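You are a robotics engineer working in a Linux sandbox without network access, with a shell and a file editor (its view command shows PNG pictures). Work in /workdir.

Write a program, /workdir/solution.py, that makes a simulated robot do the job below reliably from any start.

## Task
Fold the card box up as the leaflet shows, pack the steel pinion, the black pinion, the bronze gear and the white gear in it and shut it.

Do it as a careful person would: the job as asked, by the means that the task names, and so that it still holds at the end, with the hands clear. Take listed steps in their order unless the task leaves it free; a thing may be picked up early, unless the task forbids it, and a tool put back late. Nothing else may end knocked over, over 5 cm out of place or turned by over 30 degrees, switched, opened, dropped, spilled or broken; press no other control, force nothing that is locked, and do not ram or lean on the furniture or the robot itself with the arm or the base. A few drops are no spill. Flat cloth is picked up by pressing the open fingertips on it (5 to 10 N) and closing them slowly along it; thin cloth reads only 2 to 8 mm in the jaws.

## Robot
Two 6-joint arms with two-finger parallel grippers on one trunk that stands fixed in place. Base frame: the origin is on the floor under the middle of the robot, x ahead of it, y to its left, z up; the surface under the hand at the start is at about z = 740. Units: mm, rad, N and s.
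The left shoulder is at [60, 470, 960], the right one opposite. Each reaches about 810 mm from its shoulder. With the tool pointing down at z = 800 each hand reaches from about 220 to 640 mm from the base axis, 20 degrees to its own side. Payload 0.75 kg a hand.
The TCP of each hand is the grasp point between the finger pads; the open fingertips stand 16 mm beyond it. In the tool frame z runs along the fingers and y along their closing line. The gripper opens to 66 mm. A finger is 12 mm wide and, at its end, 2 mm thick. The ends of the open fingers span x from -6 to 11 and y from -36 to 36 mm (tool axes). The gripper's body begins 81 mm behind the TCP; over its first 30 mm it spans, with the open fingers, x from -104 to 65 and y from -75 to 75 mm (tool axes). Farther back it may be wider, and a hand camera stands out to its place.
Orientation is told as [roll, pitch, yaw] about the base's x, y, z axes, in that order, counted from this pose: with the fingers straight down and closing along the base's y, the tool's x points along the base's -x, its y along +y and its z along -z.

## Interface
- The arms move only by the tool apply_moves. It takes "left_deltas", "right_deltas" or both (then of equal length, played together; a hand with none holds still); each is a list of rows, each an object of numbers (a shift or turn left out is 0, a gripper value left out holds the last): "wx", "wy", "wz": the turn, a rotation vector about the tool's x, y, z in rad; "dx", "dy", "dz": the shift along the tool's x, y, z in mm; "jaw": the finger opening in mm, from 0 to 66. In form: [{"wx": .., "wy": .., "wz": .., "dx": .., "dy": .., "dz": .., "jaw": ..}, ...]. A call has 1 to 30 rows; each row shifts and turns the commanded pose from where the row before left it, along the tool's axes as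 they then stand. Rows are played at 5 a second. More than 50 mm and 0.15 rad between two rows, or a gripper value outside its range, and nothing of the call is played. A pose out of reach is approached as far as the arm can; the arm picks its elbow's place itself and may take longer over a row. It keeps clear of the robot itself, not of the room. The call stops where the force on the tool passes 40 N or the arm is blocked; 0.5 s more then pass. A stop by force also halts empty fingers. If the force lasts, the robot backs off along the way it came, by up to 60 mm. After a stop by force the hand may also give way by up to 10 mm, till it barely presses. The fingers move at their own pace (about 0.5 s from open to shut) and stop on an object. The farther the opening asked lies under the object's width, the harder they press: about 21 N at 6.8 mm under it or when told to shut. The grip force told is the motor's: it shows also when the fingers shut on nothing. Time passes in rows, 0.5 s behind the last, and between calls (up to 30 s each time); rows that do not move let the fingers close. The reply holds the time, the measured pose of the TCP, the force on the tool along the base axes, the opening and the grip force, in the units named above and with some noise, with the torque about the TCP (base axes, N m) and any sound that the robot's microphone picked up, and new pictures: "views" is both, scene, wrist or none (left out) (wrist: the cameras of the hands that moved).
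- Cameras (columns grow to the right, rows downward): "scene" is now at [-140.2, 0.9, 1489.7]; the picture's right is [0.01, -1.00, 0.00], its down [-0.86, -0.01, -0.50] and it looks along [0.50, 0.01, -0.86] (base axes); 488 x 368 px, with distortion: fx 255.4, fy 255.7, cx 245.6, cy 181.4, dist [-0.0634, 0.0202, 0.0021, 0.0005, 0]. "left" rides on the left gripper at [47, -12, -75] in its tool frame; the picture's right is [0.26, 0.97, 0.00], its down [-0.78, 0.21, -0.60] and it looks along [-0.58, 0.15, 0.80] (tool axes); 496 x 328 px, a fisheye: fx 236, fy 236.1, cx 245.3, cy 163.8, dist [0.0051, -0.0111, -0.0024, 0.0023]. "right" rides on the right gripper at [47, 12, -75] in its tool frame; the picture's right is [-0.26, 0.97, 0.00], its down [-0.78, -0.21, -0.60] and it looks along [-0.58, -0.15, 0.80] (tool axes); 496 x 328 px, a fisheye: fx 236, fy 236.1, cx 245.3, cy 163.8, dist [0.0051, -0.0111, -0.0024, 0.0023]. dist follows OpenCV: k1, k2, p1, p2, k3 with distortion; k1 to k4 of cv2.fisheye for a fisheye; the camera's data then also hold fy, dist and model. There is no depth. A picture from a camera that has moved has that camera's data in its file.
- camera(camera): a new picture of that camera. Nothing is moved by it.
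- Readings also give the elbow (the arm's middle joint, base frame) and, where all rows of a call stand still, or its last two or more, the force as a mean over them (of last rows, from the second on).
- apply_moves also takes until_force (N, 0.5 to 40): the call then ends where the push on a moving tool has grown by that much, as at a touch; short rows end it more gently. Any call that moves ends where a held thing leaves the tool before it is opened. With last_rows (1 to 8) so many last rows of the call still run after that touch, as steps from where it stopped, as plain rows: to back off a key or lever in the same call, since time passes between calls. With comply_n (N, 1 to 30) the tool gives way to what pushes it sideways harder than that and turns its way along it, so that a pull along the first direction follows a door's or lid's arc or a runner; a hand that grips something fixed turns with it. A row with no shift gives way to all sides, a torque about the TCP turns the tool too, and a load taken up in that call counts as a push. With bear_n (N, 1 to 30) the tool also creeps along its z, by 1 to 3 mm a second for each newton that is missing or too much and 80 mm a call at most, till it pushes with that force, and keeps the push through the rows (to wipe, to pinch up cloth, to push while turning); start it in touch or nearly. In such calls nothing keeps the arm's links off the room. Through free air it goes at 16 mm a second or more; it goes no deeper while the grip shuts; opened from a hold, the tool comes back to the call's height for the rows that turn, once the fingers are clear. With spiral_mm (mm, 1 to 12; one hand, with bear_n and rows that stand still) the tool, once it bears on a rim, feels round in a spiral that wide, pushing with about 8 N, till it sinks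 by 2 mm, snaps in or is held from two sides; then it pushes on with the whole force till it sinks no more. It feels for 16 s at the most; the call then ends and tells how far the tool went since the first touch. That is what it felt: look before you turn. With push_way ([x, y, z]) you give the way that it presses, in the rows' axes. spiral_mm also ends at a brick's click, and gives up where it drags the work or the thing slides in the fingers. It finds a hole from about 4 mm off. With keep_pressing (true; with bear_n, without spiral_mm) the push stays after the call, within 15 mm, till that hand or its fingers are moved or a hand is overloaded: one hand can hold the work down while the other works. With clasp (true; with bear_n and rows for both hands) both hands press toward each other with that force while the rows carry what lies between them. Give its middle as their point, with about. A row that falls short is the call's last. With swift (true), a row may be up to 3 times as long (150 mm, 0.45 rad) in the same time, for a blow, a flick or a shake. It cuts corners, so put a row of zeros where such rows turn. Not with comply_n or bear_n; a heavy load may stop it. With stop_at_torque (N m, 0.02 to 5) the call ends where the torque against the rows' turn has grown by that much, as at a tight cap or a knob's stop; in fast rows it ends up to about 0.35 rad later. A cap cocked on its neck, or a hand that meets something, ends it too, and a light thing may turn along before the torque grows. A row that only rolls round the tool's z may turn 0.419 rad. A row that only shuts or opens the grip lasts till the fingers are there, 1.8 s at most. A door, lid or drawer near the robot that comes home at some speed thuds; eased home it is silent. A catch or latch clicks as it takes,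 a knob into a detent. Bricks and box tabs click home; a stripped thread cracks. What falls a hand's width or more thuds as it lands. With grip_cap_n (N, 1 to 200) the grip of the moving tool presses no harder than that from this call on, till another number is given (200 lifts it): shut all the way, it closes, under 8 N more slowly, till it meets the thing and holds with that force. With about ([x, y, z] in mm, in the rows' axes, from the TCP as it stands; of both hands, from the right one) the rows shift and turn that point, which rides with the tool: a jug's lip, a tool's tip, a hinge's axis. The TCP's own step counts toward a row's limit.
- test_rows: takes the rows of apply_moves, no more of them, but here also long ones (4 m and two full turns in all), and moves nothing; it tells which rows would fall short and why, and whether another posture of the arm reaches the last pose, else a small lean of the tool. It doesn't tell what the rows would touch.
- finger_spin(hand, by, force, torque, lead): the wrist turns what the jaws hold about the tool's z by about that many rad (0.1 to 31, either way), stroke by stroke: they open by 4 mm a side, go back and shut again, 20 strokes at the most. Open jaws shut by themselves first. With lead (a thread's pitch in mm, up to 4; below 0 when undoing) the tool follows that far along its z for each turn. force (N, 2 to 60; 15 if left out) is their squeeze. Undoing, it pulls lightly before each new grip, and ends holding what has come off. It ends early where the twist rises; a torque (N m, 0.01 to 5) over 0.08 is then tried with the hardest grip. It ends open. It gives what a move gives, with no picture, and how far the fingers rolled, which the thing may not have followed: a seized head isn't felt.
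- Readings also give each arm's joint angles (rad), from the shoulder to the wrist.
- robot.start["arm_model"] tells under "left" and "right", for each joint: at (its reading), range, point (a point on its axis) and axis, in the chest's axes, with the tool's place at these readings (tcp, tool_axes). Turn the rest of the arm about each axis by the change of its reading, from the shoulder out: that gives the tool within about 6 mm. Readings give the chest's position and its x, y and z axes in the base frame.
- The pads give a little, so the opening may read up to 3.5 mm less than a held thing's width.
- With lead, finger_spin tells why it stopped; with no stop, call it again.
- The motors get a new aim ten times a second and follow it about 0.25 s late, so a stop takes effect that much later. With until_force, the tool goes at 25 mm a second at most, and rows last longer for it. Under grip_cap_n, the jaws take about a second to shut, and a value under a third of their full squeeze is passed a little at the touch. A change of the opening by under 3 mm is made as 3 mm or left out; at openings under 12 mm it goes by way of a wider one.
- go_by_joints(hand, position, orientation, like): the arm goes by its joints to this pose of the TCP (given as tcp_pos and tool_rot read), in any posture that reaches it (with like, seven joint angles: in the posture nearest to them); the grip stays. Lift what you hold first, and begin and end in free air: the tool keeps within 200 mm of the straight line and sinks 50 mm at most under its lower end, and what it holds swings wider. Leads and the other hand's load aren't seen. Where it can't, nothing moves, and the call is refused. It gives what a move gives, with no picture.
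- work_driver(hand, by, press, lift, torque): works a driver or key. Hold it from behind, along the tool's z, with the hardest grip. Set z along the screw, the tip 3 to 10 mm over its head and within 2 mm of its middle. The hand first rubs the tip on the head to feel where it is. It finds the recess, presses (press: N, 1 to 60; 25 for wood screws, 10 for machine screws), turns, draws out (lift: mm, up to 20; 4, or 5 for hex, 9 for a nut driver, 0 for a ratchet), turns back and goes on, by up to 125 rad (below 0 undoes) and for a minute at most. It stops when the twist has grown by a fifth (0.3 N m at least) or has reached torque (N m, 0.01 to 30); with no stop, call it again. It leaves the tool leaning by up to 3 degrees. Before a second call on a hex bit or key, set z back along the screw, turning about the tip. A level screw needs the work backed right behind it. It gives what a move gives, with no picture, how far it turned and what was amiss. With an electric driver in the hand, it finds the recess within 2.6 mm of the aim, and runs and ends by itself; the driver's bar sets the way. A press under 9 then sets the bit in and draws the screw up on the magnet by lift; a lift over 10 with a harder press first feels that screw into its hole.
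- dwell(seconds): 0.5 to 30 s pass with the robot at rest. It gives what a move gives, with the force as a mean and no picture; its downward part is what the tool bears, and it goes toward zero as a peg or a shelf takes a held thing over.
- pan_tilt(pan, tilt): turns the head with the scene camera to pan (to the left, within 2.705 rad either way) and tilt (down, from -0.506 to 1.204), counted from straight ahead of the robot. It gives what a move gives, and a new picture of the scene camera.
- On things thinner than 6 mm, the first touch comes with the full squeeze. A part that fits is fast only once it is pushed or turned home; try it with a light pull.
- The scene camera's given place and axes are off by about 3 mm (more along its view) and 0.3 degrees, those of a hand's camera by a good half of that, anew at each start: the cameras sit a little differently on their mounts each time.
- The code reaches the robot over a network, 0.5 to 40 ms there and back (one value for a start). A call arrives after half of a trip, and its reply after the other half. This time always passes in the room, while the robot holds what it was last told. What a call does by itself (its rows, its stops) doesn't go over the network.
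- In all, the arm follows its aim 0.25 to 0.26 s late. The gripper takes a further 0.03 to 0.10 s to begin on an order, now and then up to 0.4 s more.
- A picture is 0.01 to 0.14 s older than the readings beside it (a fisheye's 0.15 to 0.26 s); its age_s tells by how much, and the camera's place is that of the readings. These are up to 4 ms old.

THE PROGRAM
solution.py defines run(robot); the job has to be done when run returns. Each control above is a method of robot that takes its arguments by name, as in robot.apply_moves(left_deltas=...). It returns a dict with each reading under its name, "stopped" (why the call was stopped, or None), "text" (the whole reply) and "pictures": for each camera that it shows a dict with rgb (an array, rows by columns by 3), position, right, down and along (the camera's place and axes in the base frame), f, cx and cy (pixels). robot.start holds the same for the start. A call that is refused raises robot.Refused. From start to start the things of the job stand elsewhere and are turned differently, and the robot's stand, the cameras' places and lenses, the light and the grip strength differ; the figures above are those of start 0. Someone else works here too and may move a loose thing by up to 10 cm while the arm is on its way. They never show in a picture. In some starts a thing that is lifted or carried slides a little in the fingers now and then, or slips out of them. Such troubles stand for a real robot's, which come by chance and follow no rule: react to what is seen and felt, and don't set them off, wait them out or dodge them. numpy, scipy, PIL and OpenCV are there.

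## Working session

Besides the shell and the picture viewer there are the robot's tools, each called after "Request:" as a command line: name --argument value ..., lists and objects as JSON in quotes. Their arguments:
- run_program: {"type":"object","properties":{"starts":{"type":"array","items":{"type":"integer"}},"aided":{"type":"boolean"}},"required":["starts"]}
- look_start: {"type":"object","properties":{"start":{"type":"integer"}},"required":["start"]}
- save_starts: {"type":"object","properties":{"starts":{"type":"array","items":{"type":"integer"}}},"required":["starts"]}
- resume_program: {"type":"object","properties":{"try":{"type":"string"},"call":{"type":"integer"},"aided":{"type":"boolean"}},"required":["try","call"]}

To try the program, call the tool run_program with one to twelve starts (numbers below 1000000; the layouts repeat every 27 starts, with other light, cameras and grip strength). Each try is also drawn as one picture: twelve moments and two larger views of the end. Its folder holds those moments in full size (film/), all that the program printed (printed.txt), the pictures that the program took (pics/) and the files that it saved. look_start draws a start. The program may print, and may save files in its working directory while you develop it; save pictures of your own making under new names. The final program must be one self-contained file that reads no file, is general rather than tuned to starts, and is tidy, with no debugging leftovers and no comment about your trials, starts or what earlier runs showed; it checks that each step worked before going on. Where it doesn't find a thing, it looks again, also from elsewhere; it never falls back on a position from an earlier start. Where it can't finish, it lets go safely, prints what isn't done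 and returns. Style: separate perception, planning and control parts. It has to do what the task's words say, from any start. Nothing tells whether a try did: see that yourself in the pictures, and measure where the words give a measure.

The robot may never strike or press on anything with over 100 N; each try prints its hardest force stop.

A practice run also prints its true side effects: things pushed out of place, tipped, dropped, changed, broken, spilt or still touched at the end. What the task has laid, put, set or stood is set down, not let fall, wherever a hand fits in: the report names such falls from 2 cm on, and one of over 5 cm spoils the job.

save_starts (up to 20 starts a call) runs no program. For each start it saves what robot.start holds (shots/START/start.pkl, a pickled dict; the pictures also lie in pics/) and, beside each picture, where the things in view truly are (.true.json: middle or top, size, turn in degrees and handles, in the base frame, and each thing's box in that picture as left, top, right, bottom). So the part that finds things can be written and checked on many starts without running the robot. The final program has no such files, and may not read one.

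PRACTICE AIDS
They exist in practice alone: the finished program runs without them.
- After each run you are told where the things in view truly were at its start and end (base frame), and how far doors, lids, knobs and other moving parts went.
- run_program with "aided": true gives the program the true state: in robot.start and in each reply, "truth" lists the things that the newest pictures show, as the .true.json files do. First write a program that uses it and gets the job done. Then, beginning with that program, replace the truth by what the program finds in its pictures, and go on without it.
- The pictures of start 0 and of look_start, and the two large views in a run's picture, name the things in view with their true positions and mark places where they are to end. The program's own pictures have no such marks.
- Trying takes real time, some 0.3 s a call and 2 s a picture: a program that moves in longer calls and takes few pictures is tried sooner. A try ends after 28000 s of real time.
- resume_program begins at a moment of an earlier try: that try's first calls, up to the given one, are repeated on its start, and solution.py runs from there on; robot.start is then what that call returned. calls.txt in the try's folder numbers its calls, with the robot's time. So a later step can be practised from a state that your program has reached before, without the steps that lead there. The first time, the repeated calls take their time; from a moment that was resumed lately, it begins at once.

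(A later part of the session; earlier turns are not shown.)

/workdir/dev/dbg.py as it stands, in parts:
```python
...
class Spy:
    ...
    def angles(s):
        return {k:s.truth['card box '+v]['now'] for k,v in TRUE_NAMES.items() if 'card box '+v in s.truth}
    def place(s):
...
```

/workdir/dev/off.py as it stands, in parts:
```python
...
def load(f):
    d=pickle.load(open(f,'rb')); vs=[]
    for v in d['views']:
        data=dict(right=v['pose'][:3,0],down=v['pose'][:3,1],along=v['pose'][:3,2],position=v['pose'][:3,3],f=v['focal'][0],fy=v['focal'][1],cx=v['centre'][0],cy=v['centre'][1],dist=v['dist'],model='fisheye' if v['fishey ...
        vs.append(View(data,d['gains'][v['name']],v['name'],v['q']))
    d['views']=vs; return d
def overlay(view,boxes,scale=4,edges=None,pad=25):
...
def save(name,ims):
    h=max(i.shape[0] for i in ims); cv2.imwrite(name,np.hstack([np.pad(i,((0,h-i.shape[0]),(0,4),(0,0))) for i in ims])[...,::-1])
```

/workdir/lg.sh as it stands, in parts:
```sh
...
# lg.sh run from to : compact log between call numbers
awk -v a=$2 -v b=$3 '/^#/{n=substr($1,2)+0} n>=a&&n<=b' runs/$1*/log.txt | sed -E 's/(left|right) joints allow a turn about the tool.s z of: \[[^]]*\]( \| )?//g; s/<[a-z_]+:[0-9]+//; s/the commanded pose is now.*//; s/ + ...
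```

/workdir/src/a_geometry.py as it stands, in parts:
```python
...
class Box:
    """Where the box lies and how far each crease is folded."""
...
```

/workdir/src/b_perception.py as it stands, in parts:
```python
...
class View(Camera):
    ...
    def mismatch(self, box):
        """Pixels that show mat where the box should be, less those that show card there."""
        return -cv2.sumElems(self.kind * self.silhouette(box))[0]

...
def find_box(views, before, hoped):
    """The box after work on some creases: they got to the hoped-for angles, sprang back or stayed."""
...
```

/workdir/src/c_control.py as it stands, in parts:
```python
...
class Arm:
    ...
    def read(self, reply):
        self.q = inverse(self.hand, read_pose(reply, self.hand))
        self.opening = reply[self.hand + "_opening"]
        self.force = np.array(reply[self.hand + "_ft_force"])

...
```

Request:
run_program --starts '[0,29,58,87,115,144,172,201,229,258,286,314]' --aided true

```text
start 0: the program ran to its end; ended at 1116 s after 579 calls; force stops 0; side effects: none; picture: runs/065_start0/film.png
truly, at the start (base frame, mm): card box middle [381.0, 28.0, 741.0], turned 0.0 degrees; steel pinion middle [606.0, 103.0, 749.0], turned -39.0 degrees; card box inside top [381.0, 29.0, 743.0], turned 0.0 degrees; black pinion middle [591.0, 231.0, 749.0], turned 88.0 degrees; bronze gear middle [583.0, 299.0, 749.0], turned -73.0 degrees; white gear middle [583.0, -101.0, 749.0], turned 9.0 degrees; card box front wall middle [380.0, -81.0, 741.0], turned to -0.0 degrees (shut 90.0, open 0.0); card box wall top middle [380.0, -110.0, 741.0], turned to -0.0 degrees (shut 90.0, open 0.0); card box inner wall middle [380.0, -140.0, 741.0], turned to -0.0 degrees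 (shut 90.0, open 0.0); card box left front ear middle [272.0, -79.0, 741.0], turned to -0.0 degrees (shut 90.0, open 0.0); card box left side middle [273.0, 29.0, 741.0], turned to -0.0 degrees (shut 90.0, open 0.0); card box right front ear middle [488.0, -81.0, 741.0], turned to -0.0 degrees (shut 90.0, open 0.0); card box lid middle [383.0, 239.0, 741.0], turned to 0.0 degrees (shut 90.0, open 0.0); card box back wall middle [382.0, 136.0, 741.0], turned to -0.0 degrees (shut 90.0, open 0.0); card box right side middle [489.0, 27.0, 741.0], turned to -0.0 degrees (shut 90.0, open 0.0); card box left lid wing middle [285.0, 243.0, 741.0], turned to 0.0 degrees (shut 90.0, open 0.0)
truly, at the end (base frame, mm): bronze gear middle [339.0, 3.0, 752.0], turned -70.0 degrees; card box back wall middle [366.0, 111.0, 768.0], turned to 88.6 degrees (shut 90.0, open 0.0)
truly, parts that move: card box front wall turns from 90 (shut) to 0 (open) degrees: -0 at the start, -0.1 to 90.5 on the way, 89.5 at the end; card box wall top turns from 90 (shut) to 0 (open) degrees: -0 at the start, -0.2 to 97.9 on the way, 89.9 at the end; card box inner wall turns from 90 (shut) to 0 (open) degrees: -0 at the start, -0 to 98.3 on the way, 89.3 at the end; card box left front ear turns from 90 (shut) to 0 (open) degrees: -0 at the start, -68 to 147.8 on the way, 89.6 at the end; card box left side turns from 90 (shut) to 0 (open) degrees: -0 at the start, -0 to 157.9 on the way, 90.2 at the end; card box right front ear turns from 90 (shut) to 0 (open) degrees: -0 at the start, -38.4 to 146.4 on the way, 89.6 at the end; card box lid turns from 90 (shut) to 0 (open) degrees: 0 at the start, -1.7 to 93.9 on the way, 93.9 at the end; card box back wall turns from 90 (shut) to 0 (open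) degrees: -0 at the start, -0.1 to 90.8 on the way, 88.6 at the end
setting the gears aside: stopped in row 5 (left hand): the held thing left the tool; the commanded pose is now the measured one
DONE
calls 579 pics 78 t 1116 real 1016 {'the gears aside': 5, 'the gears': 4}

start 29: the program ran to its end; ended at 1212 s after 627 calls; force stops 0; side effects: none; picture: runs/065_start29/film.png
truly, at the start (base frame, mm): card box middle [268.0, 33.0, 741.0], turned 21.0 degrees; steel pinion middle [494.0, 301.0, 749.0], turned -160.0 degrees; card box inside top [267.0, 35.0, 743.0], turned 21.0 degrees; black pinion middle [488.0, 176.0, 749.0], turned 0.0 degrees; bronze gear middle [506.0, 25.0, 749.0], turned 29.0 degrees; white gear middle [505.0, -99.0, 749.0], turned -116.0 degrees; card box front wall middle [307.0, -68.0, 741.0], turned to -0.0 degrees (shut 90.0, open 0.0); card box wall top middle [318.0, -95.0, 741.0], turned to -0.0 degrees (shut 90.0, open 0.0); card box right lid wing middle [282.0, 269.0, 741.0], turned to 0.0 degrees (shut 90.0, open 0.0); card box right front ear middle [408.0, -28.0, 741.0], turned to -0.0 degrees (shut 90.0, open 0.0); card box right back ear middle [330.0, 173.0, 741.0], turned to 0.0 degrees (shut 90.0, open 0.0); card box inner wall middle [328.0, -123.0, 741.0], turned to -0.0 degrees (shut 90.0, open 0.0); card box right side middle [369.0, 72.0, 741.0], turned to -0.0 degrees (shut 90.0, open 0.0); card box left front ear middle [206.0, -106.0, 741.0], turned to -0.0 degrees (shut 90.0, open 0.0); card box lid middle [192.0, 231.0, 741.0], turned to -0.0 degrees (shut 90.0, open 0.0); card box back wall middle [229.0, 134.0, 741.0], turned to -0.0 degrees (shut 90.0, open 0.0)
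truly, at the end (base frame, mm): black pinion middle [321.0, -10.0, 752.0], turned 0.0 degrees
truly, parts that move: card box front wall turns from 90 (shut) to 0 (open) degrees: -0 at the start, -0.2 to 90.6 on the way, 89.5 at the end; card box wall top turns from 90 (shut) to 0 (open) degrees: -0 at the start, -0.2 to 97.4 on the way, 91.6 at the end; card box right lid wing turns from 90 (shut) to 0 (open) degrees: 0 at the start, 0 to 148.2 on the way, 88.1 at the end; card box right front ear turns from 90 (shut) to 0 (open) degrees: -0 at the start, -46.2 to 146.1 on the way, 89.6 at the end; card box right back ear turns from 90 (shut) to 0 (open) degrees: 0 at the start, -46.1 to 145.2 on the way, 89.5 at the end; card box inner wall turns from 90 (shut) to 0 (open) degrees: -0 at the start, -0 to 98.8 on the way, 87.8 at the end; card box right side turns from 90 (shut) to 0 (open) degrees: -0 at the start, -0 to 151.4 on the way, 89.8 at the end; card box left front ear turns from 90 (shut) to 0 (open) degrees: -0 at the start, -65.6 to 147.3 on the way, 89.6 at the end
packing the gears: the gear is no longer there
shutting the lid: the box has been moved
shutting the lid: the box has been moved
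DONE
calls 627 pics 90 t 1212 real 1066 {'the gears aside': 4, 'the gears': 5, 'the lid': 3}

start 58: the program ran to its end; ended at 1103 s after 570 calls; force stops 0; side effects: none; picture: runs/065_start58/film.png
truly, at the start (base frame, mm): card box middle [314.0, -128.0, 741.0], turned -4.0 degrees; steel pinion middle [552.0, 177.0, 749.0], turned -133.0 degrees; card box inside top [315.0, -126.0, 743.0], turned -4.0 degrees; black pinion middle [550.0, 8.0, 749.0], turned 88.0 degrees; bronze gear middle [575.0, -92.0, 749.0], turned 61.0 degrees; white gear middle [495.0, -227.0, 749.0], turned -151.0 degrees; card box lid middle [328.0, 83.0, 741.0], turned to 0.0 degrees (shut 90.0, open 0.0); card box lid flap middle [335.0, 181.0, 741.0], turned to 0.0 degrees (shut 90.0, open 0.0); card box right lid wing middle [426.0, 80.0, 741.0], turned to 0.0 degrees (shut 90.0, open 0.0); card box left lid wing middle [231.0, 93.0, 741.0], turned to 0.0 degrees (shut 90.0, open 0.0); card box back wall middle [322.0, -20.0, 741.0], turned to -0.0 degrees (shut 90.0, open 0.0); card box right back ear middle [429.0, -28.0, 741.0], turned to 0.0 degrees (shut 90.0, open 0.0); card box right front ear middle [415.0, -242.0, 741.0], turned to -0.0 degrees (shut 90.0, open 0.0); card box left back ear middle [214.0, -13.0, 741.0], turned to 0.0 degrees (shut 90.0, open 0.0); card box inner wall middle [303.0, -295.0, 741.0], turned to -0.0 degrees (shut 90.0, open 0.0); card box wall top middle [305.0, -266.0, 741.0], turned to -0.0 degrees (shut 90.0, open 0.0)
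truly, at the end (base frame, mm): steel pinion middle [332.0, 57.0, 752.0], turned -132.0 degrees; card box back wall middle [363.0, 105.0, 768.0], turned to 88.7 degrees (shut 90.0, open 0.0)
truly, parts that move: card box lid turns from 90 (shut) to 0 (open) degrees: 0 at the start, -2.1 to 93.1 on the way, 93.1 at the end; card box lid flap turns from 90 (shut) to 0 (open) degrees: 0 at the start, -32.7 to 120.4 on the way, 86.9 at the end; card box right lid wing turns from 90 (shut) to 0 (open) degrees: 0 at the start, 0 to 147.4 on the way, 88.1 at the end; card box left lid wing turns from 90 (shut) to 0 (open) degrees: 0 at the start, 0 to 147.7 on the way, 88.1 at the end; card box back wall turns from 90 (shut) to 0 (open) degrees: -0 at the start, -1.7 to 90.5 on the way, 88.7 at the end; card box right back ear turns from 90 (shut) to 0 (open) degrees: 0 at the start, -50.4 to 150.8 on the way, 89.5 at the end; card box right front ear turns from 90 (shut) to 0 (open) degrees: -0 at the start, -50.5 to 145.8 on the way, 89.6 at the end; card box left back ear turns from 90 (shut) to 0 (open) degrees: 0 at the start, -57.6 to 146.6 on the way, 89.5 at the end
DONE
calls 570 pics 76 t 1102 real 1039 {'the gears aside': 4, 'the gears': 4}

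start 87: the program ran to its end; ended at 1132 s after 576 calls; force stops 0; side effects: none; picture: runs/065_start87/film.png
truly, at the start (base frame, mm): card box middle [307.0, -44.0, 741.0], turned 30.0 degrees; steel pinion middle [496.0, 213.0, 749.0], turned -101.0 degrees; card box inside top [306.0, -42.0, 743.0], turned 30.0 degrees; black pinion middle [531.0, 133.0, 749.0], turned 158.0 degrees; bronze gear middle [532.0, 0.0, 749.0], turned -80.0 degrees; white gear middle [533.0, -75.0, 749.0], turned 6.0 degrees; card box right lid wing middle [285.0, 191.0, 741.0], turned to 0.0 degrees (shut 90.0, open 0.0); card box right back ear middle [348.0, 103.0, 741.0], turned to 0.0 degrees (shut 90.0, open 0.0); card box lid middle [202.0, 140.0, 741.0], turned to -0.0 degrees (shut 90.0, open 0.0); card box left side middle [213.0, -97.0, 741.0], turned to -0.0 degrees (shut 90.0, open 0.0); card box back wall middle [254.0, 50.0, 741.0], turned to -0.0 degrees (shut 90.0, open 0.0); card box right side middle [401.0, 10.0, 741.0], turned to -0.0 degrees (shut 90.0, open 0.0); card box front wall middle [361.0, -138.0, 741.0], turned to -0.0 degrees (shut 90.0, open 0.0); card box left front ear middle [267.0, -191.0, 741.0], turned to -0.0 degrees (shut 90.0, open 0.0); card box wall top middle [376.0, -164.0, 741.0], turned to -0.0 degrees (shut 90.0, open 0.0); card box lid flap middle [154.0, 225.0, 741.0], turned to 0.0 degrees (shut 90.0, open 0.0)
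truly, at the end (base frame, mm): steel pinion middle [333.0, -9.0, 752.0], turned -103.0 degrees
truly, parts that move: card box right lid wing turns from 90 (shut) to 0 (open) degrees: 0 at the start, 0 to 148 on the way, 88.1 at the end; card box right back ear turns from 90 (shut) to 0 (open) degrees: 0 at the start, -56.4 to 145.2 on the way, 89.5 at the end; card box lid turns from 90 (shut) to 0 (open) degrees: -0 at the start, -1.9 to 93.4 on the way, 93.4 at the end; card box left side turns from 90 (shut) to 0 (open) degrees: -0 at the start, -0 to 158 on the way, 90 at the end; card box back wall turns from 90 (shut) to 0 (open) degrees: -0 at the start, -0.8 to 90.7 on the way, 88.6 at the end; card box right side turns from 90 (shut) to 0 (open) degrees: -0 at the start, -0 to 153.7 on the way, 89.7 at the end; card box front wall turns from 90 (shut) to 0 (open) degrees: -0 at the start, -0.1 to 90.5 on the way, 89.5 at the end; card box left front ear turns from 90 (shut) to 0 (open) degrees: -0 at the start, -68.9 to 148.4 on the way, 89.6 at the end
DONE
calls 576 pics 80 t 1132 real 1024 {'the gears aside': 4, 'the gears': 4}

start 115: the program ran to its end; ended at 913 s after 469 calls; force stops 0; side effects: sb box is still touched; sb box flap is still touched; picture: runs/065_start115/film.png
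truly, at the start (base frame, mm): card box middle [332.0, -46.0, 741.0], turned 11.0 degrees; steel pinion middle [472.0, 158.0, 749.0], turned 116.0 degrees; card box inside top [332.0, -44.0, 743.0], turned 11.0 degrees; black pinion middle [499.0, 48.0, 749.0], turned -167.0 degrees; bronze gear middle [491.0, -34.0, 749.0], turned -73.0 degrees; white gear middle [495.0, -233.0, 749.0], turned -177.0 degrees; card box inner wall middle [366.0, -210.0, 741.0], turned to 0.0 degrees (shut 90.0, open 0.0); card box wall top middle [360.0, -181.0, 741.0], turned to 0.0 degrees (shut 90.0, open 0.0); card box front wall middle [354.0, -152.0, 741.0], turned to 0.0 degrees (shut 90.0, open 0.0); card box right front ear middle [460.0, -130.0, 741.0], turned to 0.0 degrees (shut 90.0, open 0.0); card box left front ear middle [248.0, -172.0, 741.0], turned to -0.0 degrees (shut 90.0, open 0.0); card box back wall middle [311.0, 61.0, 741.0], turned to -0.0 degrees (shut 90.0, open 0.0); card box lid middle [291.0, 161.0, 741.0], turned to 0.0 degrees (shut 90.0, open 0.0); card box left back ear middle [205.0, 38.0, 742.0], turned to 0.0 degrees (shut 90.0, open 0.0); card box right side middle [438.0, -24.0, 741.0], turned to -0.0 degrees (shut 90.0, open 0.0); card box left side middle [226.0, -67.0, 742.0], turned to -0.0 degrees (shut 90.0, open 0.0)
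truly, at the end (base frame, mm): card box middle [447.0, -199.0, 741.0], turned 21.0 degrees; steel pinion middle [561.0, 488.0, 749.0], turned 117.0 degrees; card box inside top [446.0, -197.0, 743.0], turned 21.0 degrees; black pinion middle [507.0, 475.0, 749.0], turned -165.0 degrees; bronze gear middle [547.0, -429.0, 749.0], turned -70.0 degrees; white gear middle [563.0, -496.0, 749.0], turned -174.0 degrees; card box lid flap middle [362.0, 18.0, 909.0], turned to 16.7 degrees (shut 90.0, open 0.0); card box inner wall middle [474.0, -268.0, 768.0], turned to 87.6 degrees (shut 90.0, open 0.0); card box left side middle [371.0, -228.0, 768.0], turned to 90.0 degrees (shut 90.0, open 0.0); card box front wall middle [477.0, -275.0, 768.0], turned to 89.5 degrees (shut 90.0, open 0.0); card box right side middle [523.0, -169.0, 768.0], turned to 89.9 degrees (shut 90.0, open 0.0); card box wall top middle [475.0, -272.0, 794.0], turned to 91.6 degrees (shut 90.0, open 0.0); card box left back ear middle [369.0, -143.0, 768.0], turned to 86.9 degrees (shut 90.0, open 0.0); card box right back ear middle [466.0, -105.0, 768.0], turned to 86.1 degrees (shut 90.0, open 0.0); card box lid middle [384.0, -37.0, 832.0], turned to 11.2 degrees (shut 90.0, open 0.0); card box back wall middle [410.0, -103.0, 758.0], turned to 37.9 degrees (shut 90.0, open 0.0)
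truly, parts that move: card box inner wall turns from 90 (shut) to 0 (open) degrees: 0 at the start, 0 to 98.9 on the way, 87.6 at the end; card box wall top turns from 90 (shut) to 0 (open) degrees: 0 at the start, -0.3 to 97.3 on the way, 91.6 at the end; card box front wall turns from 90 (shut) to 0 (open) degrees: 0 at the start, -0.1 to 90.5 on the way, 89.5 at the end; card box right front ear turns from 90 (shut) to 0 (open) degrees: 0 at the start, -70.3 to 146.5 on the way, 89.6 at the end; card box left front ear turns from 90 (shut) to 0 (open) degrees: -0 at the start, -60.6 to 147.4 on the way, 89.6 at the end; card box back wall turns from 90 (shut) to 0 (open) degrees: -0 at the start, -1.4 to 90.5 on the way, 37.9 at the end; card box lid turns from 90 (shut) to 0 (open) degrees: 0 at the start, -1.8 to 20.7 on the way, 11.2 at the end; card box left back ear turns from 90 (shut) to 0 (open) degrees: 0 at the start, -60.5 to 148.3 on the way, 86.9 at the end
folding the far wing: the box has been moved
folding the flap: the left arm cannot reach [364.  17. 909.]
Not done: folding the flap the left arm cannot reach [361.  10. 971.]
The hands could not be drawn back (the left arm cannot reach [361.  10. 971.]).
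calls 469 pics 66 t 913 real 816 {'the gears aside': 4, 'the far wing': 2}

start 144: the program ran to its end; ended at 1144 s after 600 calls; force stops 0; side effects: none; picture: runs/065_start144/film.png
truly, at the start (base frame, mm): card box middle [289.0, -8.0, 741.0], turned -29.0 degrees; steel pinion middle [546.0, 78.0, 749.0], turned 76.0 degrees; card box inside top [289.0, -7.0, 743.0], turned -29.0 degrees; black pinion middle [517.0, 230.0, 749.0], turned 18.0 degrees; bronze gear middle [504.0, -19.0, 749.0], turned 161.0 degrees; white gear middle [501.0, -100.0, 749.0], turned 42.0 degrees; card box lid flap middle [439.0, 263.0, 741.0], turned to 0.0 degrees (shut 90.0, open 0.0); card box lid middle [391.0, 176.0, 741.0], turned to -0.0 degrees (shut 90.0, open 0.0); card box left lid wing middle [307.0, 227.0, 741.0], turned to 0.0 degrees (shut 90.0, open 0.0); card box right lid wing middle [478.0, 132.0, 741.0], turned to 0.0 degrees (shut 90.0, open 0.0); card box right front ear middle [331.0, -155.0, 741.0], turned to 0.0 degrees (shut 90.0, open 0.0); card box right side middle [383.0, -61.0, 741.0], turned to 0.0 degrees (shut 90.0, open 0.0); card box back wall middle [341.0, 86.0, 741.0], turned to 0.0 degrees (shut 90.0, open 0.0); card box front wall middle [236.0, -103.0, 742.0], turned to 0.0 degrees (shut 90.0, open 0.0); card box wall top middle [222.0, -129.0, 742.0], turned to 0.0 degrees (shut 90.0, open 0.0); card box left back ear middle [246.0, 138.0, 741.0], turned to 0.0 degrees (shut 90.0, open 0.0)
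truly, at the end (base frame, mm): black pinion middle [331.0, 51.0, 752.0], turned 20.0 degrees; wax tub middle [730.0, 530.0, 773.0], turned -90.0 degrees
truly, parts that move: card box lid flap turns from 90 (shut) to 0 (open) degrees: 0 at the start, -33.7 to 123.1 on the way, 86.3 at the end; card box lid turns from 90 (shut) to 0 (open) degrees: -0 at the start, -2.2 to 93.7 on the way, 93.7 at the end; card box left lid wing turns from 90 (shut) to 0 (open) degrees: 0 at the start, 0 to 148.8 on the way, 88.1 at the end; card box right lid wing turns from 90 (shut) to 0 (open) degrees: 0 at the start, 0 to 148 on the way, 88.1 at the end; card box right front ear turns from 90 (shut) to 0 (open) degrees: 0 at the start, -47.3 to 146.7 on the way, 89.6 at the end; card box right side turns from 90 (shut) to 0 (open) degrees: 0 at the start, 0 to 151.7 on the way, 89.8 at the end; card box back wall turns from 90 (shut) to 0 (open) degrees: 0 at the start, -0.6 to 90.6 on the way, 88.8 at the end; card box front wall turns from 90 (shut) to 0 (open) degrees: 0 at the start, -0.1 to 90.5 on the way, 89.5 at the end
packing the gears: no gear is in the fingers
packing the gears: no gear is in the fingers
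DONE
calls 600 pics 82 t 1144 real 1068 {'the gears aside': 4, 'the gears': 6}

start 172: the program ran to its end; ended at 1105 s after 573 calls; force stops 0; side effects: none; picture: runs/065_start172/film.png
truly, at the start (base frame, mm): card box middle [328.0, 145.0, 741.0], turned -11.0 degrees; steel pinion middle [532.0, 211.0, 749.0], turned -154.0 degrees; card box inside top [328.0, 146.0, 743.0], turned -11.0 degrees; black pinion middle [523.0, 340.0, 749.0], turned 129.0 degrees; bronze gear middle [571.0, 60.0, 749.0], turned -51.0 degrees; white gear middle [567.0, -118.0, 749.0], turned 142.0 degrees; card box inner wall middle [297.0, -20.0, 741.0], turned to -0.0 degrees (shut 90.0, open 0.0); card box wall top middle [302.0, 9.0, 741.0], turned to -0.0 degrees (shut 90.0, open 0.0); card box lid flap middle [386.0, 449.0, 741.0], turned to 0.0 degrees (shut 90.0, open 0.0); card box right front ear middle [414.0, 19.0, 741.0], turned to -0.0 degrees (shut 90.0, open 0.0); card box front wall middle [308.0, 38.0, 741.0], turned to -0.0 degrees (shut 90.0, open 0.0); card box right lid wing middle [464.0, 337.0, 741.0], turned to 0.0 degrees (shut 90.0, open 0.0); card box lid middle [367.0, 352.0, 741.0], turned to 0.0 degrees (shut 90.0, open 0.0); card box left lid wing middle [272.0, 374.0, 741.0], turned to 0.0 degrees (shut 90.0, open 0.0); card box left front ear middle [202.0, 59.0, 741.0], turned to -0.0 degrees (shut 90.0, open 0.0); card box right side middle [434.0, 124.0, 741.0], turned to -0.0 degrees (shut 90.0, open 0.0)
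truly, at the end (base frame, mm): black pinion middle [332.0, 0.0, 752.0], turned 131.0 degrees
truly, parts that move: card box inner wall turns from 90 (shut) to 0 (open) degrees: -0 at the start, -0 to 98.7 on the way, 88.8 at the end; card box wall top turns from 90 (shut) to 0 (open) degrees: -0 at the start, -0.2 to 97.8 on the way, 90.4 at the end; card box lid flap turns from 90 (shut) to 0 (open) degrees: 0 at the start, -30.3 to 122.9 on the way, 85.4 at the end; card box right front ear turns from 90 (shut) to 0 (open) degrees: -0 at the start, -43.6 to 145.6 on the way, 89.6 at the end; card box front wall turns from 90 (shut) to 0 (open) degrees: -0 at the start, -0.2 to 90.5 on the way, 89.5 at the end; card box right lid wing turns from 90 (shut) to 0 (open) degrees: 0 at the start, -0.1 to 148.6 on the way, 88.1 at the end; card box lid turns from 90 (shut) to 0 (open) degrees: 0 at the start, -2.3 to 94.8 on the way, 94.4 at the end; card box left lid wing turns from 90 (shut) to 0 (open) degrees: 0 at the start, -0.3 to 147.4 on the way, 88.1 at the end
DONE
calls 573 pics 78 t 1105 real 1015 {'the gears aside': 4, 'the gears': 4}

start 201: the program ran to its end; ended at 1188 s after 615 calls; force stops 1, the hardest at 40 N; side effects: none; picture: runs/065_start201/film.png
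truly, at the start (base frame, mm): card box middle [315.0, 109.0, 741.0], turned 16.0 degrees; steel pinion middle [520.0, 81.0, 749.0], turned 63.0 degrees; card box inside top [315.0, 111.0, 743.0], turned 16.0 degrees; black pinion middle [536.0, 279.0, 749.0], turned 7.0 degrees; bronze gear middle [506.0, -2.0, 749.0], turned 14.0 degrees; white gear middle [462.0, -153.0, 749.0], turned 142.0 degrees; card box right back ear middle [389.0, 243.0, 741.0], turned to 0.0 degrees (shut 90.0, open 0.0); card box right lid wing middle [349.0, 342.0, 741.0], turned to 0.0 degrees (shut 90.0, open 0.0); card box back wall middle [285.0, 213.0, 741.0], turned to -0.0 degrees (shut 90.0, open 0.0); card box lid middle [256.0, 312.0, 741.0], turned to 0.0 degrees (shut 90.0, open 0.0); card box right side middle [419.0, 139.0, 741.0], turned to -0.0 degrees (shut 90.0, open 0.0); card box lid flap middle [229.0, 407.0, 741.0], turned to 0.0 degrees (shut 90.0, open 0.0); card box left front ear middle [241.0, -24.0, 741.0], turned to -0.0 degrees (shut 90.0, open 0.0); card box inner wall middle [362.0, -52.0, 741.0], turned to -0.0 degrees (shut 90.0, open 0.0); card box wall top middle [354.0, -24.0, 741.0], turned to -0.0 degrees (shut 90.0, open 0.0); card box left lid wing middle [162.0, 288.0, 741.0], turned to 0.0 degrees (shut 90.0, open 0.0)
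truly, at the end (base frame, mm): black pinion middle [328.0, -16.0, 752.0], turned -3.0 degrees
truly, parts that move: card box right back ear turns from 90 (shut) to 0 (open) degrees: 0 at the start, -62.1 to 145.4 on the way, 89.6 at the end; card box right lid wing turns from 90 (shut) to 0 (open) degrees: 0 at the start, 0 to 148.4 on the way, 88.1 at the end; card box back wall turns from 90 (shut) to 0 (open) degrees: -0 at the start, -0.1 to 90.8 on the way, 89.7 at the end; card box lid turns from 90 (shut) to 0 (open) degrees: 0 at the start, -2 to 91.5 on the way, 91.5 at the end; card box right side turns from 90 (shut) to 0 (open) degrees: -0 at the start, -0 to 156 on the way, 89.8 at the end; card box lid flap turns from 90 (shut) to 0 (open) degrees: 0 at the start, -28.5 to 126.7 on the way, 88.6 at the end; card box left front ear turns from 90 (shut) to 0 (open) degrees: -0 at the start, -68.4 to 146.9 on the way, 89.6 at the end; card box inner wall turns from 90 (shut) to 0 (open) degrees: -0 at the start, -0 to 98.8 on the way, 88.1 at the end
folding the near side up: stopped in row 8 (left hand): the force on the tool passed its limit at 40 N (the readings are from after the stop); the commanded pose is now the measured one
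shutting the lid: the box has been moved
shutting the lid: the box has been moved
stopped at shutting the lid
calls 615 pics 86 t 1188 real 1053 {'the near side up': 2, 'the gears aside': 4, 'the gears': 4, 'the lid': 4}

start 229: the program ran to its end; ended at 966 s after 502 calls; force stops 0; side effects: sb box is still touched; sb box flap is still touched; picture: runs/065_start229/film.png
truly, at the start (base frame, mm): card box middle [368.0, -177.0, 741.0], turned 14.0 degrees; steel pinion middle [568.0, 171.0, 749.0], turned -148.0 degrees; card box inside top [368.0, -175.0, 743.0], turned 14.0 degrees; black pinion middle [603.0, 52.0, 749.0], turned -98.0 degrees; bronze gear middle [583.0, -49.0, 749.0], turned -64.0 degrees; white gear middle [568.0, -163.0, 749.0], turned -59.0 degrees; card box lid flap middle [295.0, 124.0, 741.0], turned to 0.0 degrees (shut 90.0, open 0.0); card box lid middle [318.0, 29.0, 741.0], turned to 0.0 degrees (shut 90.0, open 0.0); card box right lid wing middle [412.0, 55.0, 741.0], turned to 0.0 degrees (shut 90.0, open 0.0); card box front wall middle [394.0, -282.0, 741.0], turned to -0.0 degrees (shut 90.0, open 0.0); card box left front ear middle [288.0, -307.0, 741.0], turned to -0.0 degrees (shut 90.0, open 0.0); card box left side middle [263.0, -202.0, 741.0], turned to -0.0 degrees (shut 90.0, open 0.0); card box wall top middle [401.0, -311.0, 741.0], turned to -0.0 degrees (shut 90.0, open 0.0); card box left lid wing middle [223.0, 9.0, 741.0], turned to 0.0 degrees (shut 90.0, open 0.0); card box inner wall middle [407.0, -340.0, 741.0], turned to -0.0 degrees (shut 90.0, open 0.0); card box back wall middle [343.0, -72.0, 741.0], turned to -0.0 degrees (shut 90.0, open 0.0)
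truly, at the end (base frame, mm): card box middle [444.0, -203.0, 741.0], turned 20.0 degrees; steel pinion middle [558.0, 489.0, 749.0], turned -147.0 degrees; card box inside top [443.0, -202.0, 743.0], turned 20.0 degrees; black pinion middle [500.0, 478.0, 749.0], turned -98.0 degrees; bronze gear middle [490.0, -478.0, 749.0], turned -66.0 degrees; white gear middle [557.0, -488.0, 749.0], turned -59.0 degrees; card box lid flap middle [360.0, 22.0, 904.0], turned to 0.4 degrees (shut 90.0, open 0.0); card box inner wall middle [470.0, -273.0, 768.0], turned to 88.3 degrees (shut 90.0, open 0.0); card box left side middle [367.0, -231.0, 768.0], turned to 90.2 degrees (shut 90.0, open 0.0); card box right side middle [520.0, -175.0, 768.0], turned to 90.2 degrees (shut 90.0, open 0.0); card box wall top middle [471.0, -277.0, 794.0], turned to 90.9 degrees (shut 90.0, open 0.0); card box left back ear middle [367.0, -146.0, 768.0], turned to 86.6 degrees (shut 90.0, open 0.0); card box right back ear middle [465.0, -110.0, 768.0], turned to 86.5 degrees (shut 90.0, open 0.0); card box lid middle [383.0, -40.0, 831.0], turned to 8.9 degrees (shut 90.0, open 0.0); card box back wall middle [408.0, -107.0, 758.0], turned to 38.9 degrees (shut 90.0, open 0.0); card box right lid wing middle [461.0, -24.0, 848.0], turned to 85.9 degrees (shut 90.0, open 0.0)
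truly, parts that move: card box lid flap turns from 90 (shut) to 0 (open) degrees: 0 at the start, -28.2 to 15.5 on the way, 0.4 at the end; card box lid turns from 90 (shut) to 0 (open) degrees: 0 at the start, -1.9 to 21 on the way, 8.9 at the end; card box right lid wing turns from 90 (shut) to 0 (open) degrees: 0 at the start, -1.4 to 147 on the way, 85.9 at the end; card box front wall turns from 90 (shut) to 0 (open) degrees: -0 at the start, -0.1 to 90.5 on the way, 89.5 at the end; card box left front ear turns from 90 (shut) to 0 (open) degrees: -0 at the start, -65 to 147.1 on the way, 89.6 at the end; card box left side turns from 90 (shut) to 0 (open) degrees: -0 at the start, -0 to 156.7 on the way, 90.2 at the end; card box wall top turns from 90 (shut) to 0 (open) degrees: -0 at the start, -0.4 to 97.9 on the way, 90.9 at the end; card box left lid wing turns from 90 (shut) to 0 (open) degrees: 0 at the start, 0 to 146.3 on the way, 85.9 at the end
folding the far wing: the box has been moved
folding the flap: the left arm cannot reach [367.  16. 906.]
Not done: folding the flap the left arm cannot reach [367.  15. 939.]
The hands could not be drawn back (the left arm cannot reach [367.  15. 940.]).
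calls 502 pics 70 t 966 real 885 {'the gears aside': 4, 'the far wing': 2}

start 258: the program ran to its end; ended at 1081 s after 553 calls; force stops 0; side effects: none; picture: runs/065_start258/film.png
truly, at the start (base frame, mm): card box middle [310.0, -11.0, 741.0], turned 6.0 degrees; steel pinion middle [533.0, 94.0, 749.0], turned -93.0 degrees; card box inside top [310.0, -9.0, 743.0], turned 6.0 degrees; black pinion middle [562.0, 16.0, 749.0], turned 89.0 degrees; bronze gear middle [582.0, -62.0, 749.0], turned -84.0 degrees; white gear middle [530.0, -166.0, 749.0], turned -89.0 degrees; card box back wall middle [299.0, 97.0, 741.0], turned to -0.0 degrees (shut 90.0, open 0.0); card box right back ear middle [406.0, 108.0, 741.0], turned to 0.0 degrees (shut 90.0, open 0.0); card box right side middle [418.0, 1.0, 741.0], turned to -0.0 degrees (shut 90.0, open 0.0); card box lid middle [288.0, 199.0, 741.0], turned to 0.0 degrees (shut 90.0, open 0.0); card box right lid wing middle [384.0, 213.0, 741.0], turned to 0.0 degrees (shut 90.0, open 0.0); card box left back ear middle [192.0, 85.0, 741.0], turned to 0.0 degrees (shut 90.0, open 0.0); card box left side middle [203.0, -22.0, 741.0], turned to -0.0 degrees (shut 90.0, open 0.0); card box left lid wing middle [191.0, 192.0, 741.0], turned to 0.0 degrees (shut 90.0, open 0.0); card box inner wall middle [328.0, -177.0, 741.0], turned to -0.0 degrees (shut 90.0, open 0.0); card box wall top middle [325.0, -148.0, 741.0], turned to -0.0 degrees (shut 90.0, open 0.0)
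truly, at the end (base frame, mm): steel pinion middle [325.0, 46.0, 752.0], turned -94.0 degrees
truly, parts that move: card box back wall turns from 90 (shut) to 0 (open) degrees: -0 at the start, -0.4 to 90.5 on the way, 88.8 at the end; card box right back ear turns from 90 (shut) to 0 (open) degrees: 0 at the start, -48.6 to 144.4 on the way, 89.5 at the end; card box right side turns from 90 (shut) to 0 (open) degrees: -0 at the start, -0 to 152.1 on the way, 89.7 at the end; card box lid turns from 90 (shut) to 0 (open) degrees: 0 at the start, -2 to 93 on the way, 92.9 at the end; card box right lid wing turns from 90 (shut) to 0 (open) degrees: 0 at the start, 0 to 148.4 on the way, 88.1 at the end; card box left back ear turns from 90 (shut) to 0 (open) degrees: 0 at the start, -58.9 to 147.2 on the way, 86.6 at the end; card box left side turns from 90 (shut) to 0 (open) degrees: -0 at the start, -0 to 155 on the way, 90 at the end; card box left lid wing turns from 90 (shut) to 0 (open) degrees: 0 at the start, -0.1 to 147.8 on the way, 88.1 at the end
DONE
calls 553 pics 76 t 1080 real 989 {'the gears aside': 4, 'the gears': 4}

start 286: the program ran to its end; ended at 945 s after 485 calls; force stops 0; side effects: sb box is still touched; sb box lid is still touched; sb box flap is still touched; picture: runs/065_start286/film.png
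truly, at the start (base frame, mm): card box middle [328.0, 12.0, 741.0], turned 15.0 degrees; steel pinion middle [513.0, 221.0, 749.0], turned -106.0 degrees; card box inside top [328.0, 14.0, 743.0], turned 15.0 degrees; black pinion middle [554.0, 144.0, 749.0], turned -82.0 degrees; bronze gear middle [547.0, 25.0, 749.0], turned 134.0 degrees; white gear middle [550.0, -78.0, 749.0], turned -26.0 degrees; card box right lid wing middle [365.0, 245.0, 741.0], turned to 0.0 degrees (shut 90.0, open 0.0); card box front wall middle [357.0, -92.0, 741.0], turned to -0.0 degrees (shut 90.0, open 0.0); card box wall top middle [365.0, -121.0, 741.0], turned to -0.0 degrees (shut 90.0, open 0.0); card box inner wall middle [372.0, -150.0, 741.0], turned to -0.0 degrees (shut 90.0, open 0.0); card box left front ear middle [252.0, -120.0, 741.0], turned to -0.0 degrees (shut 90.0, open 0.0); card box right back ear middle [404.0, 144.0, 741.0], turned to 0.0 degrees (shut 90.0, open 0.0); card box lid middle [272.0, 216.0, 741.0], turned to 0.0 degrees (shut 90.0, open 0.0); card box right front ear middle [461.0, -63.0, 741.0], turned to -0.0 degrees (shut 90.0, open 0.0); card box left side middle [224.0, -17.0, 741.0], turned to -0.0 degrees (shut 90.0, open 0.0); card box lid flap middle [246.0, 311.0, 741.0], turned to 0.0 degrees (shut 90.0, open 0.0)
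truly, at the end (base frame, mm): card box middle [453.0, -204.0, 741.0], turned 23.0 degrees; card box inside top [452.0, -202.0, 743.0], turned 23.0 degrees; black pinion middle [497.0, 471.0, 749.0], turned -65.0 degrees; bronze gear middle [539.0, 424.0, 749.0], turned 133.0 degrees; white gear middle [554.0, -477.0, 749.0], turned -27.0 degrees; card box lid flap middle [360.0, 13.0, 907.0], turned to 20.1 degrees (shut 90.0, open 0.0); card box inner wall middle [482.0, -273.0, 768.0], turned to 87.4 degrees (shut 90.0, open 0.0); card box left side middle [378.0, -236.0, 768.0], turned to 90.1 degrees (shut 90.0, open 0.0); card box front wall middle [485.0, -279.0, 768.0], turned to 89.5 degrees (shut 90.0, open 0.0); card box wall top middle [484.0, -276.0, 794.0], turned to 91.9 degrees (shut 90.0, open 0.0); card box right side middle [528.0, -172.0, 768.0], turned to 89.8 degrees (shut 90.0, open 0.0); card box left back ear middle [373.0, -151.0, 768.0], turned to 86.7 degrees (shut 90.0, open 0.0); card box lid middle [383.0, -43.0, 830.0], turned to 9.7 degrees (shut 90.0, open 0.0); card box right back ear middle [469.0, -110.0, 768.0], turned to 86.2 degrees (shut 90.0, open 0.0); card box back wall middle [412.0, -110.0, 758.0], turned to 37.6 degrees (shut 90.0, open 0.0); card box right lid wing middle [461.0, -23.0, 846.0], turned to 85.8 degrees (shut 90.0, open 0.0)
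truly, parts that move: card box right lid wing turns from 90 (shut) to 0 (open) degrees: 0 at the start, -2.2 to 148 on the way, 85.8 at the end; card box front wall turns from 90 (shut) to 0 (open) degrees: -0 at the start, -0.1 to 90.5 on the way, 89.5 at the end; card box wall top turns from 90 (shut) to 0 (open) degrees: -0 at the start, -0.4 to 97.3 on the way, 91.9 at the end; card box inner wall turns from 90 (shut) to 0 (open) degrees: -0 at the start, -0 to 98.9 on the way, 87.4 at the end; card box left front ear turns from 90 (shut) to 0 (open) degrees: -0 at the start, -67.4 to 147.8 on the way, 89.6 at the end; card box right back ear turns from 90 (shut) to 0 (open) degrees: 0 at the start, -60.6 to 146.2 on the way, 86.2 at the end; card box lid turns from 90 (shut) to 0 (open) degrees: 0 at the start, -2.3 to 21.5 on the way, 9.7 at the end; card box right front ear turns from 90 (shut) to 0 (open) degrees: -0 at the start, -60.7 to 147.5 on the way, 89.6 at the end
setting the gears aside: the gear is no longer there
folding the far wing: the box has been moved
folding the flap: the left arm cannot reach [366.  15. 906.]
Not done: folding the flap the left arm cannot reach [366.  13. 938.]
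The hands could not be drawn back (the left arm cannot reach [364.   8. 968.]).
calls 485 pics 70 t 945 real 823 {'the gears aside': 5, 'the far wing': 2}

start 314: the program ran to its end; ended at 1172 s after 605 calls; force stops 0; side effects: none; picture: runs/065_start314/film.png
truly, at the start (base frame, mm): card box middle [316.0, 78.0, 741.0], turned 33.0 degrees; steel pinion middle [522.0, 225.0, 749.0], turned -134.0 degrees; card box inside top [315.0, 79.0, 743.0], turned 33.0 degrees; black pinion middle [506.0, 82.0, 749.0], turned 122.0 degrees; bronze gear middle [513.0, -49.0, 749.0], turned -73.0 degrees; white gear middle [538.0, -154.0, 749.0], turned -90.0 degrees; card box left front ear middle [286.0, -71.0, 741.0], turned to -0.0 degrees (shut 90.0, open 0.0); card box back wall middle [257.0, 168.0, 741.0], turned to -0.0 degrees (shut 90.0, open 0.0); card box right back ear middle [347.0, 227.0, 741.0], turned to 0.0 degrees (shut 90.0, open 0.0); card box left side middle [226.0, 18.0, 741.0], turned to -0.0 degrees (shut 90.0, open 0.0); card box front wall middle [376.0, -12.0, 741.0], turned to -0.0 degrees (shut 90.0, open 0.0); card box wall top middle [392.0, -37.0, 741.0], turned to -0.0 degrees (shut 90.0, open 0.0); card box inner wall middle [409.0, -62.0, 741.0], turned to -0.0 degrees (shut 90.0, open 0.0); card box right side middle [407.0, 138.0, 741.0], turned to -0.0 degrees (shut 90.0, open 0.0); card box lid middle [200.0, 254.0, 741.0], turned to -0.0 degrees (shut 90.0, open 0.0); card box right lid wing middle [279.0, 311.0, 741.0], turned to 0.0 degrees (shut 90.0, open 0.0)
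truly, at the end (base frame, mm): steel pinion middle [332.0, 40.0, 752.0], turned -132.0 degrees
truly, parts that move: card box left front ear turns from 90 (shut) to 0 (open) degrees: -0 at the start, -66.7 to 147.2 on the way, 89.6 at the end; card box back wall turns from 90 (shut) to 0 (open) degrees: -0 at the start, -1.4 to 90.5 on the way, 88.6 at the end; card box right back ear turns from 90 (shut) to 0 (open) degrees: 0 at the start, -56 to 148.4 on the way, 89.5 at the end; card box left side turns from 90 (shut) to 0 (open) degrees: -0 at the start, -0 to 157.5 on the way, 90 at the end; card box front wall turns from 90 (shut) to 0 (open) degrees: -0 at the start, -0.1 to 90.5 on the way, 89.5 at the end; card box wall top turns from 90 (shut) to 0 (open) degrees: -0 at the start, -0.2 to 97.9 on the way, 92 at the end; card box inner wall turns from 90 (shut) to 0 (open) degrees: -0 at the start, -0 to 98 on the way, 87.2 at the end; card box right side turns from 90 (shut) to 0 (open) degrees: -0 at the start, -0 to 154.2 on the way, 89.9 at the end
shutting the lid: the box has been moved
shutting the lid: the box has been moved
stopped at shutting the lid
calls 605 pics 84 t 1172 real 1076 {'the gears aside': 4, 'the gears': 4, 'the lid': 4}
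```

```bash
cd /workdir
for s in 115 229; do echo "-- $s"; awk '/== .* folding the near wing/{f=1} /folding the flap/{f=0} f' runs/065_start$s/log.txt | sed -E 's/<[a-z_]+:[0-9]+//' | cut -c1-170 | sed -n '1,32p'; done
```

```text
-- 115
== 407 t780 folding the near wing
#408 approach:1149  R(-1,-32,108) e(0,-1,-2) F(-7,-9,2) j0  
#409 approach:1150 pic scene  
#410 hold:1171  R(-1,8,14) e(-1,-1,-2) F(0,-2,4) j0  
#411 hold:1172  R(-2,8,5) e(-2,-1,-2) F(-1,-4,12) j0  
#412 hold:1173  R(-2,8,5) e(0,0,-0) F(2,2,24) j0  
#413 fold_wing:1548  L(-110,202,116) e(-2,1,-3) F(-5,6,3) j50  
#414 fold_wing:1548  L(-107,200,123) e(1,-1,3) F(0,-1,-6) j50  
#415 fold_wing:1548  L(-110,202,114) e(-2,1,-5) F(1,-2,4) j50  
#416 fold_wing:1548  L(-106,201,123) e(2,0,4) F(0,-2,-6) j50  
#417 fold_wing:1548  L(-110,200,115) e(-2,0,-4) F(2,1,4) j50  
#418 twist:1423  L(-110,200,115) e(-2,0,-4) F(0,0,5) j2  
#419 twist:1427  L(-50,186,130) e(-3,1,-3) F(-10,6,1) j2 Lid=9 Fl=-18 nW=141 
#420 twist:1427  L(-48,188,129) e(-3,1,-3) F(-10,6,2) j2 Lid=7 Fl=-24 nW=145 
#421 twist:1428  L(-48,188,129) e(-3,1,-3) F(1,0,0) j2 R(-1,8,5) e(0,0,-0) F(3,3,27) j0  
#422 twist:1428 dwell L(-48,188,129) e(-3,1,-3) F(0,0,0) j2 R(-1,8,5) e(0,0,-0) F(2,3,27) j0  
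#423 twist:1429  L(-78,178,140) e(-2,2,-2) F(8,-5,-3) j2 Fl=-0 nW=85 
#424 twist:1431  L(-79,176,141) e(-2,0,-1) F(9,-5,-3) j26  
#425 fold_wing:1550  L(-78,243,216) e(-2,0,-0) F(0,-2,-8) j26 Bk=42 
#426 let_go:1183  L(-77,243,217) e(-2,0,1) F(2,-3,-7) j26  
#427 let_go:1185  L(-62,507,168) e(-2,0,-2) F(0,0,5) j66 Lid=5 
#428 let_go:1183  R(-1,11,7) e(1,3,2) F(-2,-3,-2) j0  
#429 let_go:1185  R(-66,-533,168) e(-1,1,-2) F(10,-2,1) j66  
#430 look:1132 pic scene  
#431 inspect:1122  L(-53,286,186) e(-3,1,-2) F(-9,15,-2) j66 box(444,-201,20,0) Lid=8 
#432 inspect:1122 pic left  
#433 inspect:1123  L(121,724,171) e(-3,-1,1) F(9,0,1) j66 box(446,-203,21,0) 
   LOOK (362,13,-0.5) err(-84.4,214.0,-21.6) Fr=87 Rim=90 In=90 Bk=39 Lid=8 Fl=-3[-3] fS=92 fB=89 fF=82[-8?] nS=90 nW=92[+7] nB=87 nF=87 
== 433 t838 folding the far wing
#434 approach:1149  R(-14,201,108) e(1,0,-2) F(-7,-10,2) j0 Bk=36 
#435 approach:1150 pic scene  
!!  the box has been moved
-- 229
== 440 t832 folding the near wing
#441 approach:1149  R(1,-31,107) e(1,0,-3) F(-5,-7,2) j0  
#442 approach:1150 pic scene  
#443 hold:1171  R(-3,5,11) e(-3,-4,-5) F(-4,-5,5) j0  
#444 hold:1172  R(-2,5,6) e(-1,-3,-1) F(-4,-6,15) j0 box(361,15,-1,0) 
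#445 hold:1173  R(-2,4,6) e(0,0,-0) F(6,8,24) j0  
#446 fold_wing:1548  L(-112,200,115) e(-1,1,-4) F(-6,6,4) j50  
#447 fold_wing:1548  L(-109,197,123) e(2,-1,3) F(1,2,-7) j50  
#448 fold_wing:1548  L(-112,199,116) e(-1,0,-4) F(0,-2,5) j50  
#449 fold_wing:1548  L(-110,197,126) e(1,-1,6) F(5,-5,-5) j50  
#450 fold_wing:1548  L(-112,201,115) e(-2,2,-4) F(-7,5,1) j50  
#451 twist:1423  L(-112,201,115) e(-2,2,-4) F(-5,1,2) j2  
#452 twist:1427  L(-48,185,131) e(1,3,-4) F(-9,8,3) j2 Lid=10 Fl=-15 nW=142 
#453 twist:1427  L(-47,188,128) e(1,3,-4) F(-10,8,3) j2 Fl=-25 nW=146 
#454 twist:1428  L(-47,188,128) e(0,3,-4) F(7,-2,2) j2 R(-2,4,6) e(-1,-1,-0) F(-1,2,25) j0  
#455 twist:1428 dwell L(-48,188,129) e(0,3,-4) F(3,-1,0) j2 R(-3,5,6) e(-1,-2,-0) F(-1,1,27) j0 box(360,14,0,0) Lid=9 
#456 twist:1429  L(-79,178,141) e(0,3,-2) F(8,-6,-2) j2 Fl=-0 nW=86 
#457 twist:1431  L(-79,176,141) e(-1,2,-2) F(7,-5,-1) j26  
#458 fold_wing:1550  L(-77,241,217) e(0,-1,-0) F(0,-1,-7) j26 Bk=41 
#459 let_go:1183  L(-77,242,218) e(0,0,1) F(1,-2,-7) j26  
#460 let_go:1185  L(-63,506,168) e(-1,0,-2) F(1,0,5) j66 Lid=5 
#461 let_go:1183  R(-2,5,7) e(0,-1,1) F(-2,-2,-4) j0  
#462 let_go:1185  R(-64,-536,168) e(-1,-1,-2) F(8,0,-0) j66  
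#463 look:1132 pic scene  
#464 inspect:1122  L(-52,287,184) e(1,-1,-4) F(-11,14,-4) j66 box(443,-203,20,0) Lid=8 
#465 inspect:1122 pic left  
#466 inspect:1123  L(109,732,170) e(-1,2,0) F(10,1,1) j66 box(445,-205,20,0) 
   LOOK (362,14,-0.1) err(-85.7,218.0,-20.2) Fr=88 Rim=90 In=90 Bk=40 Lid=7 Fl=-5[-5] fS=91 fB=88 fF=83[-7?] nS=90 nW=96[+10] nB=87 nF=88 
== 466 t890 folding the far wing
#467 approach:1149  R(-17,203,109) e(1,-1,-1) F(-7,-9,2) j0 Bk=36 
#468 approach:1150 pic scene  
!!  the box has been moved
```

```bash
cd /workdir && for s in 0 29 58 87 144 172 201 258 314; do echo "-- $s"; awk '/== .* shutting/{f=1} f' runs/065_start$s/log.txt | grep -E "LOOK|!!" | sed -E 's/fS=.*//' | cut -c1-170; done
```

```text
-- 0
   LOOK (371,26,3.0) err(0.3,-0.6,0.6) Fr=90 Rim=89 In=90 Bk=88 Lid=92 Fl=87 
-- 29
   LOOK (361,15,-0.5) err(1.0,0.3,0.3) Fr=89 Rim=89 In=90 Bk=89 Lid=42[-52] Fl=104[+18?] 
!!  the box has been moved
   LOOK (361,14,-0.5) err(1.4,-0.4,0.2) Fr=90 Rim=89 In=90 Bk=88 Lid=44[-51] Fl=100[+14?] 
!!  the box has been moved
   LOOK (361,14,-0.5) err(1.4,-0.1,0.2) Fr=89 Rim=89 In=90 Bk=87 Lid=92 Fl=100[+14?] 
-- 58
   LOOK (368,21,1.5) err(-0.5,-1.1,-0.4) Fr=91 Rim=90 In=90 Bk=88 Lid=93 Fl=87 
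-- 87
   LOOK (363,20,1.6) err(0.5,-0.2,-0.3) Fr=90 Rim=90 In=90 Bk=88 Lid=92 Fl=87 
-- 144
   LOOK (362,19,1.0) err(0.3,0.1,-0.3) Fr=89 Rim=90 In=90 Bk=89 Lid=89[-5] Fl=104[+17?] 
-- 172
   LOOK (364,25,2.7) err(0.7,-0.8,-0.2) Fr=91 Rim=90 In=90 Bk=87 Lid=93 Fl=87 
-- 201
   LOOK (361,11,2.2) err(0.2,-0.3,-0.2) Fr=90 Rim=90 In=90 Bk=90 Lid=37[-55] Fl=107[+18?] 
!!  the box has been moved
   LOOK (361,12,2.2) err(0.2,-0.3,-0.2) Fr=90 Rim=90 In=90 Bk=90 Lid=37[-54] Fl=111[+22?] 
!!  the box has been moved
   LOOK (361,12,2.2) err(0.2,-0.2,-0.2) Fr=90 Rim=90 In=90 Bk=90 Lid=38[-54] Fl=112[+23?] 
-- 258
   LOOK (359,12,1.2) err(0.3,-0.9,-0.6) Fr=90 Rim=90 In=90 Bk=88 Lid=92 Fl=87 
-- 314
   LOOK (366,9,2.4) err(-0.6,0.3,0.2) Fr=90 Rim=89[-3] In=90 Bk=89 Lid=40[-53] Fl=104[+17?] 
!!  the box has been moved
   LOOK (366,9,2.3) err(-0.6,0.2,0.1) Fr=90 Rim=89[-3] In=90 Bk=88 Lid=41[-52] Fl=104[+17?] 
!!  the box has been moved
   LOOK (366,9,2.4) err(-0.7,0.2,0.2) Fr=90 Rim=89[-3] In=90 Bk=88 Lid=47[-47] Fl=104[+17?] 
```

```bash
cd /workdir && ls runs/065_start29/look_6*; cat > tmp/p5.py <<'E'
exec(open('/workdir/dev/off.py').read())
d=load(sys.argv[1]); V=d['views']; before=Box(*d['before']); hoped=d['unsure']
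b1,a1=find_box(V[:1],before,hoped); b2,a2=find_box(V,Box(b1.place,before.angles),hoped)
T=Box(d['place'],{**before.angles,**d['true']})
for n,b in (('scene',b1),('both',b2),('true',T)): print(n,b.place.round(2),{k:round(b.angles[k]) for k in hoped},[v.mismatch(b) for v in V])
save('tmp/o.png',[overlay(v,[b2,T],3 if v.name=='scene' else 1.5,pad=40) if 0 else overlay(v,[b2,T],3 if v.name=='scene' else 2,pad=40) for v in V])
E
python3 tmp/p5.py $(ls runs/065_start29/look_6* | head -1)
```

```text
runs/065_start29/look_607.pkl
runs/065_start29/look_617.pkl
runs/065_start29/look_627.pkl
scene [360.1  16.3  -0. ] {'back': 91, 'lid': 94, 'flap': 87} [-1308.0, -19007.0]
both [360.7  14.6  -0. ] {'back': 89, 'lid': 42, 'flap': 104} [-1057.0, -20145.0]
true [359.7  14.4  -0. ] {'back': 88, 'lid': 95, 'flap': 85} [-1307.0, -19044.0]
```

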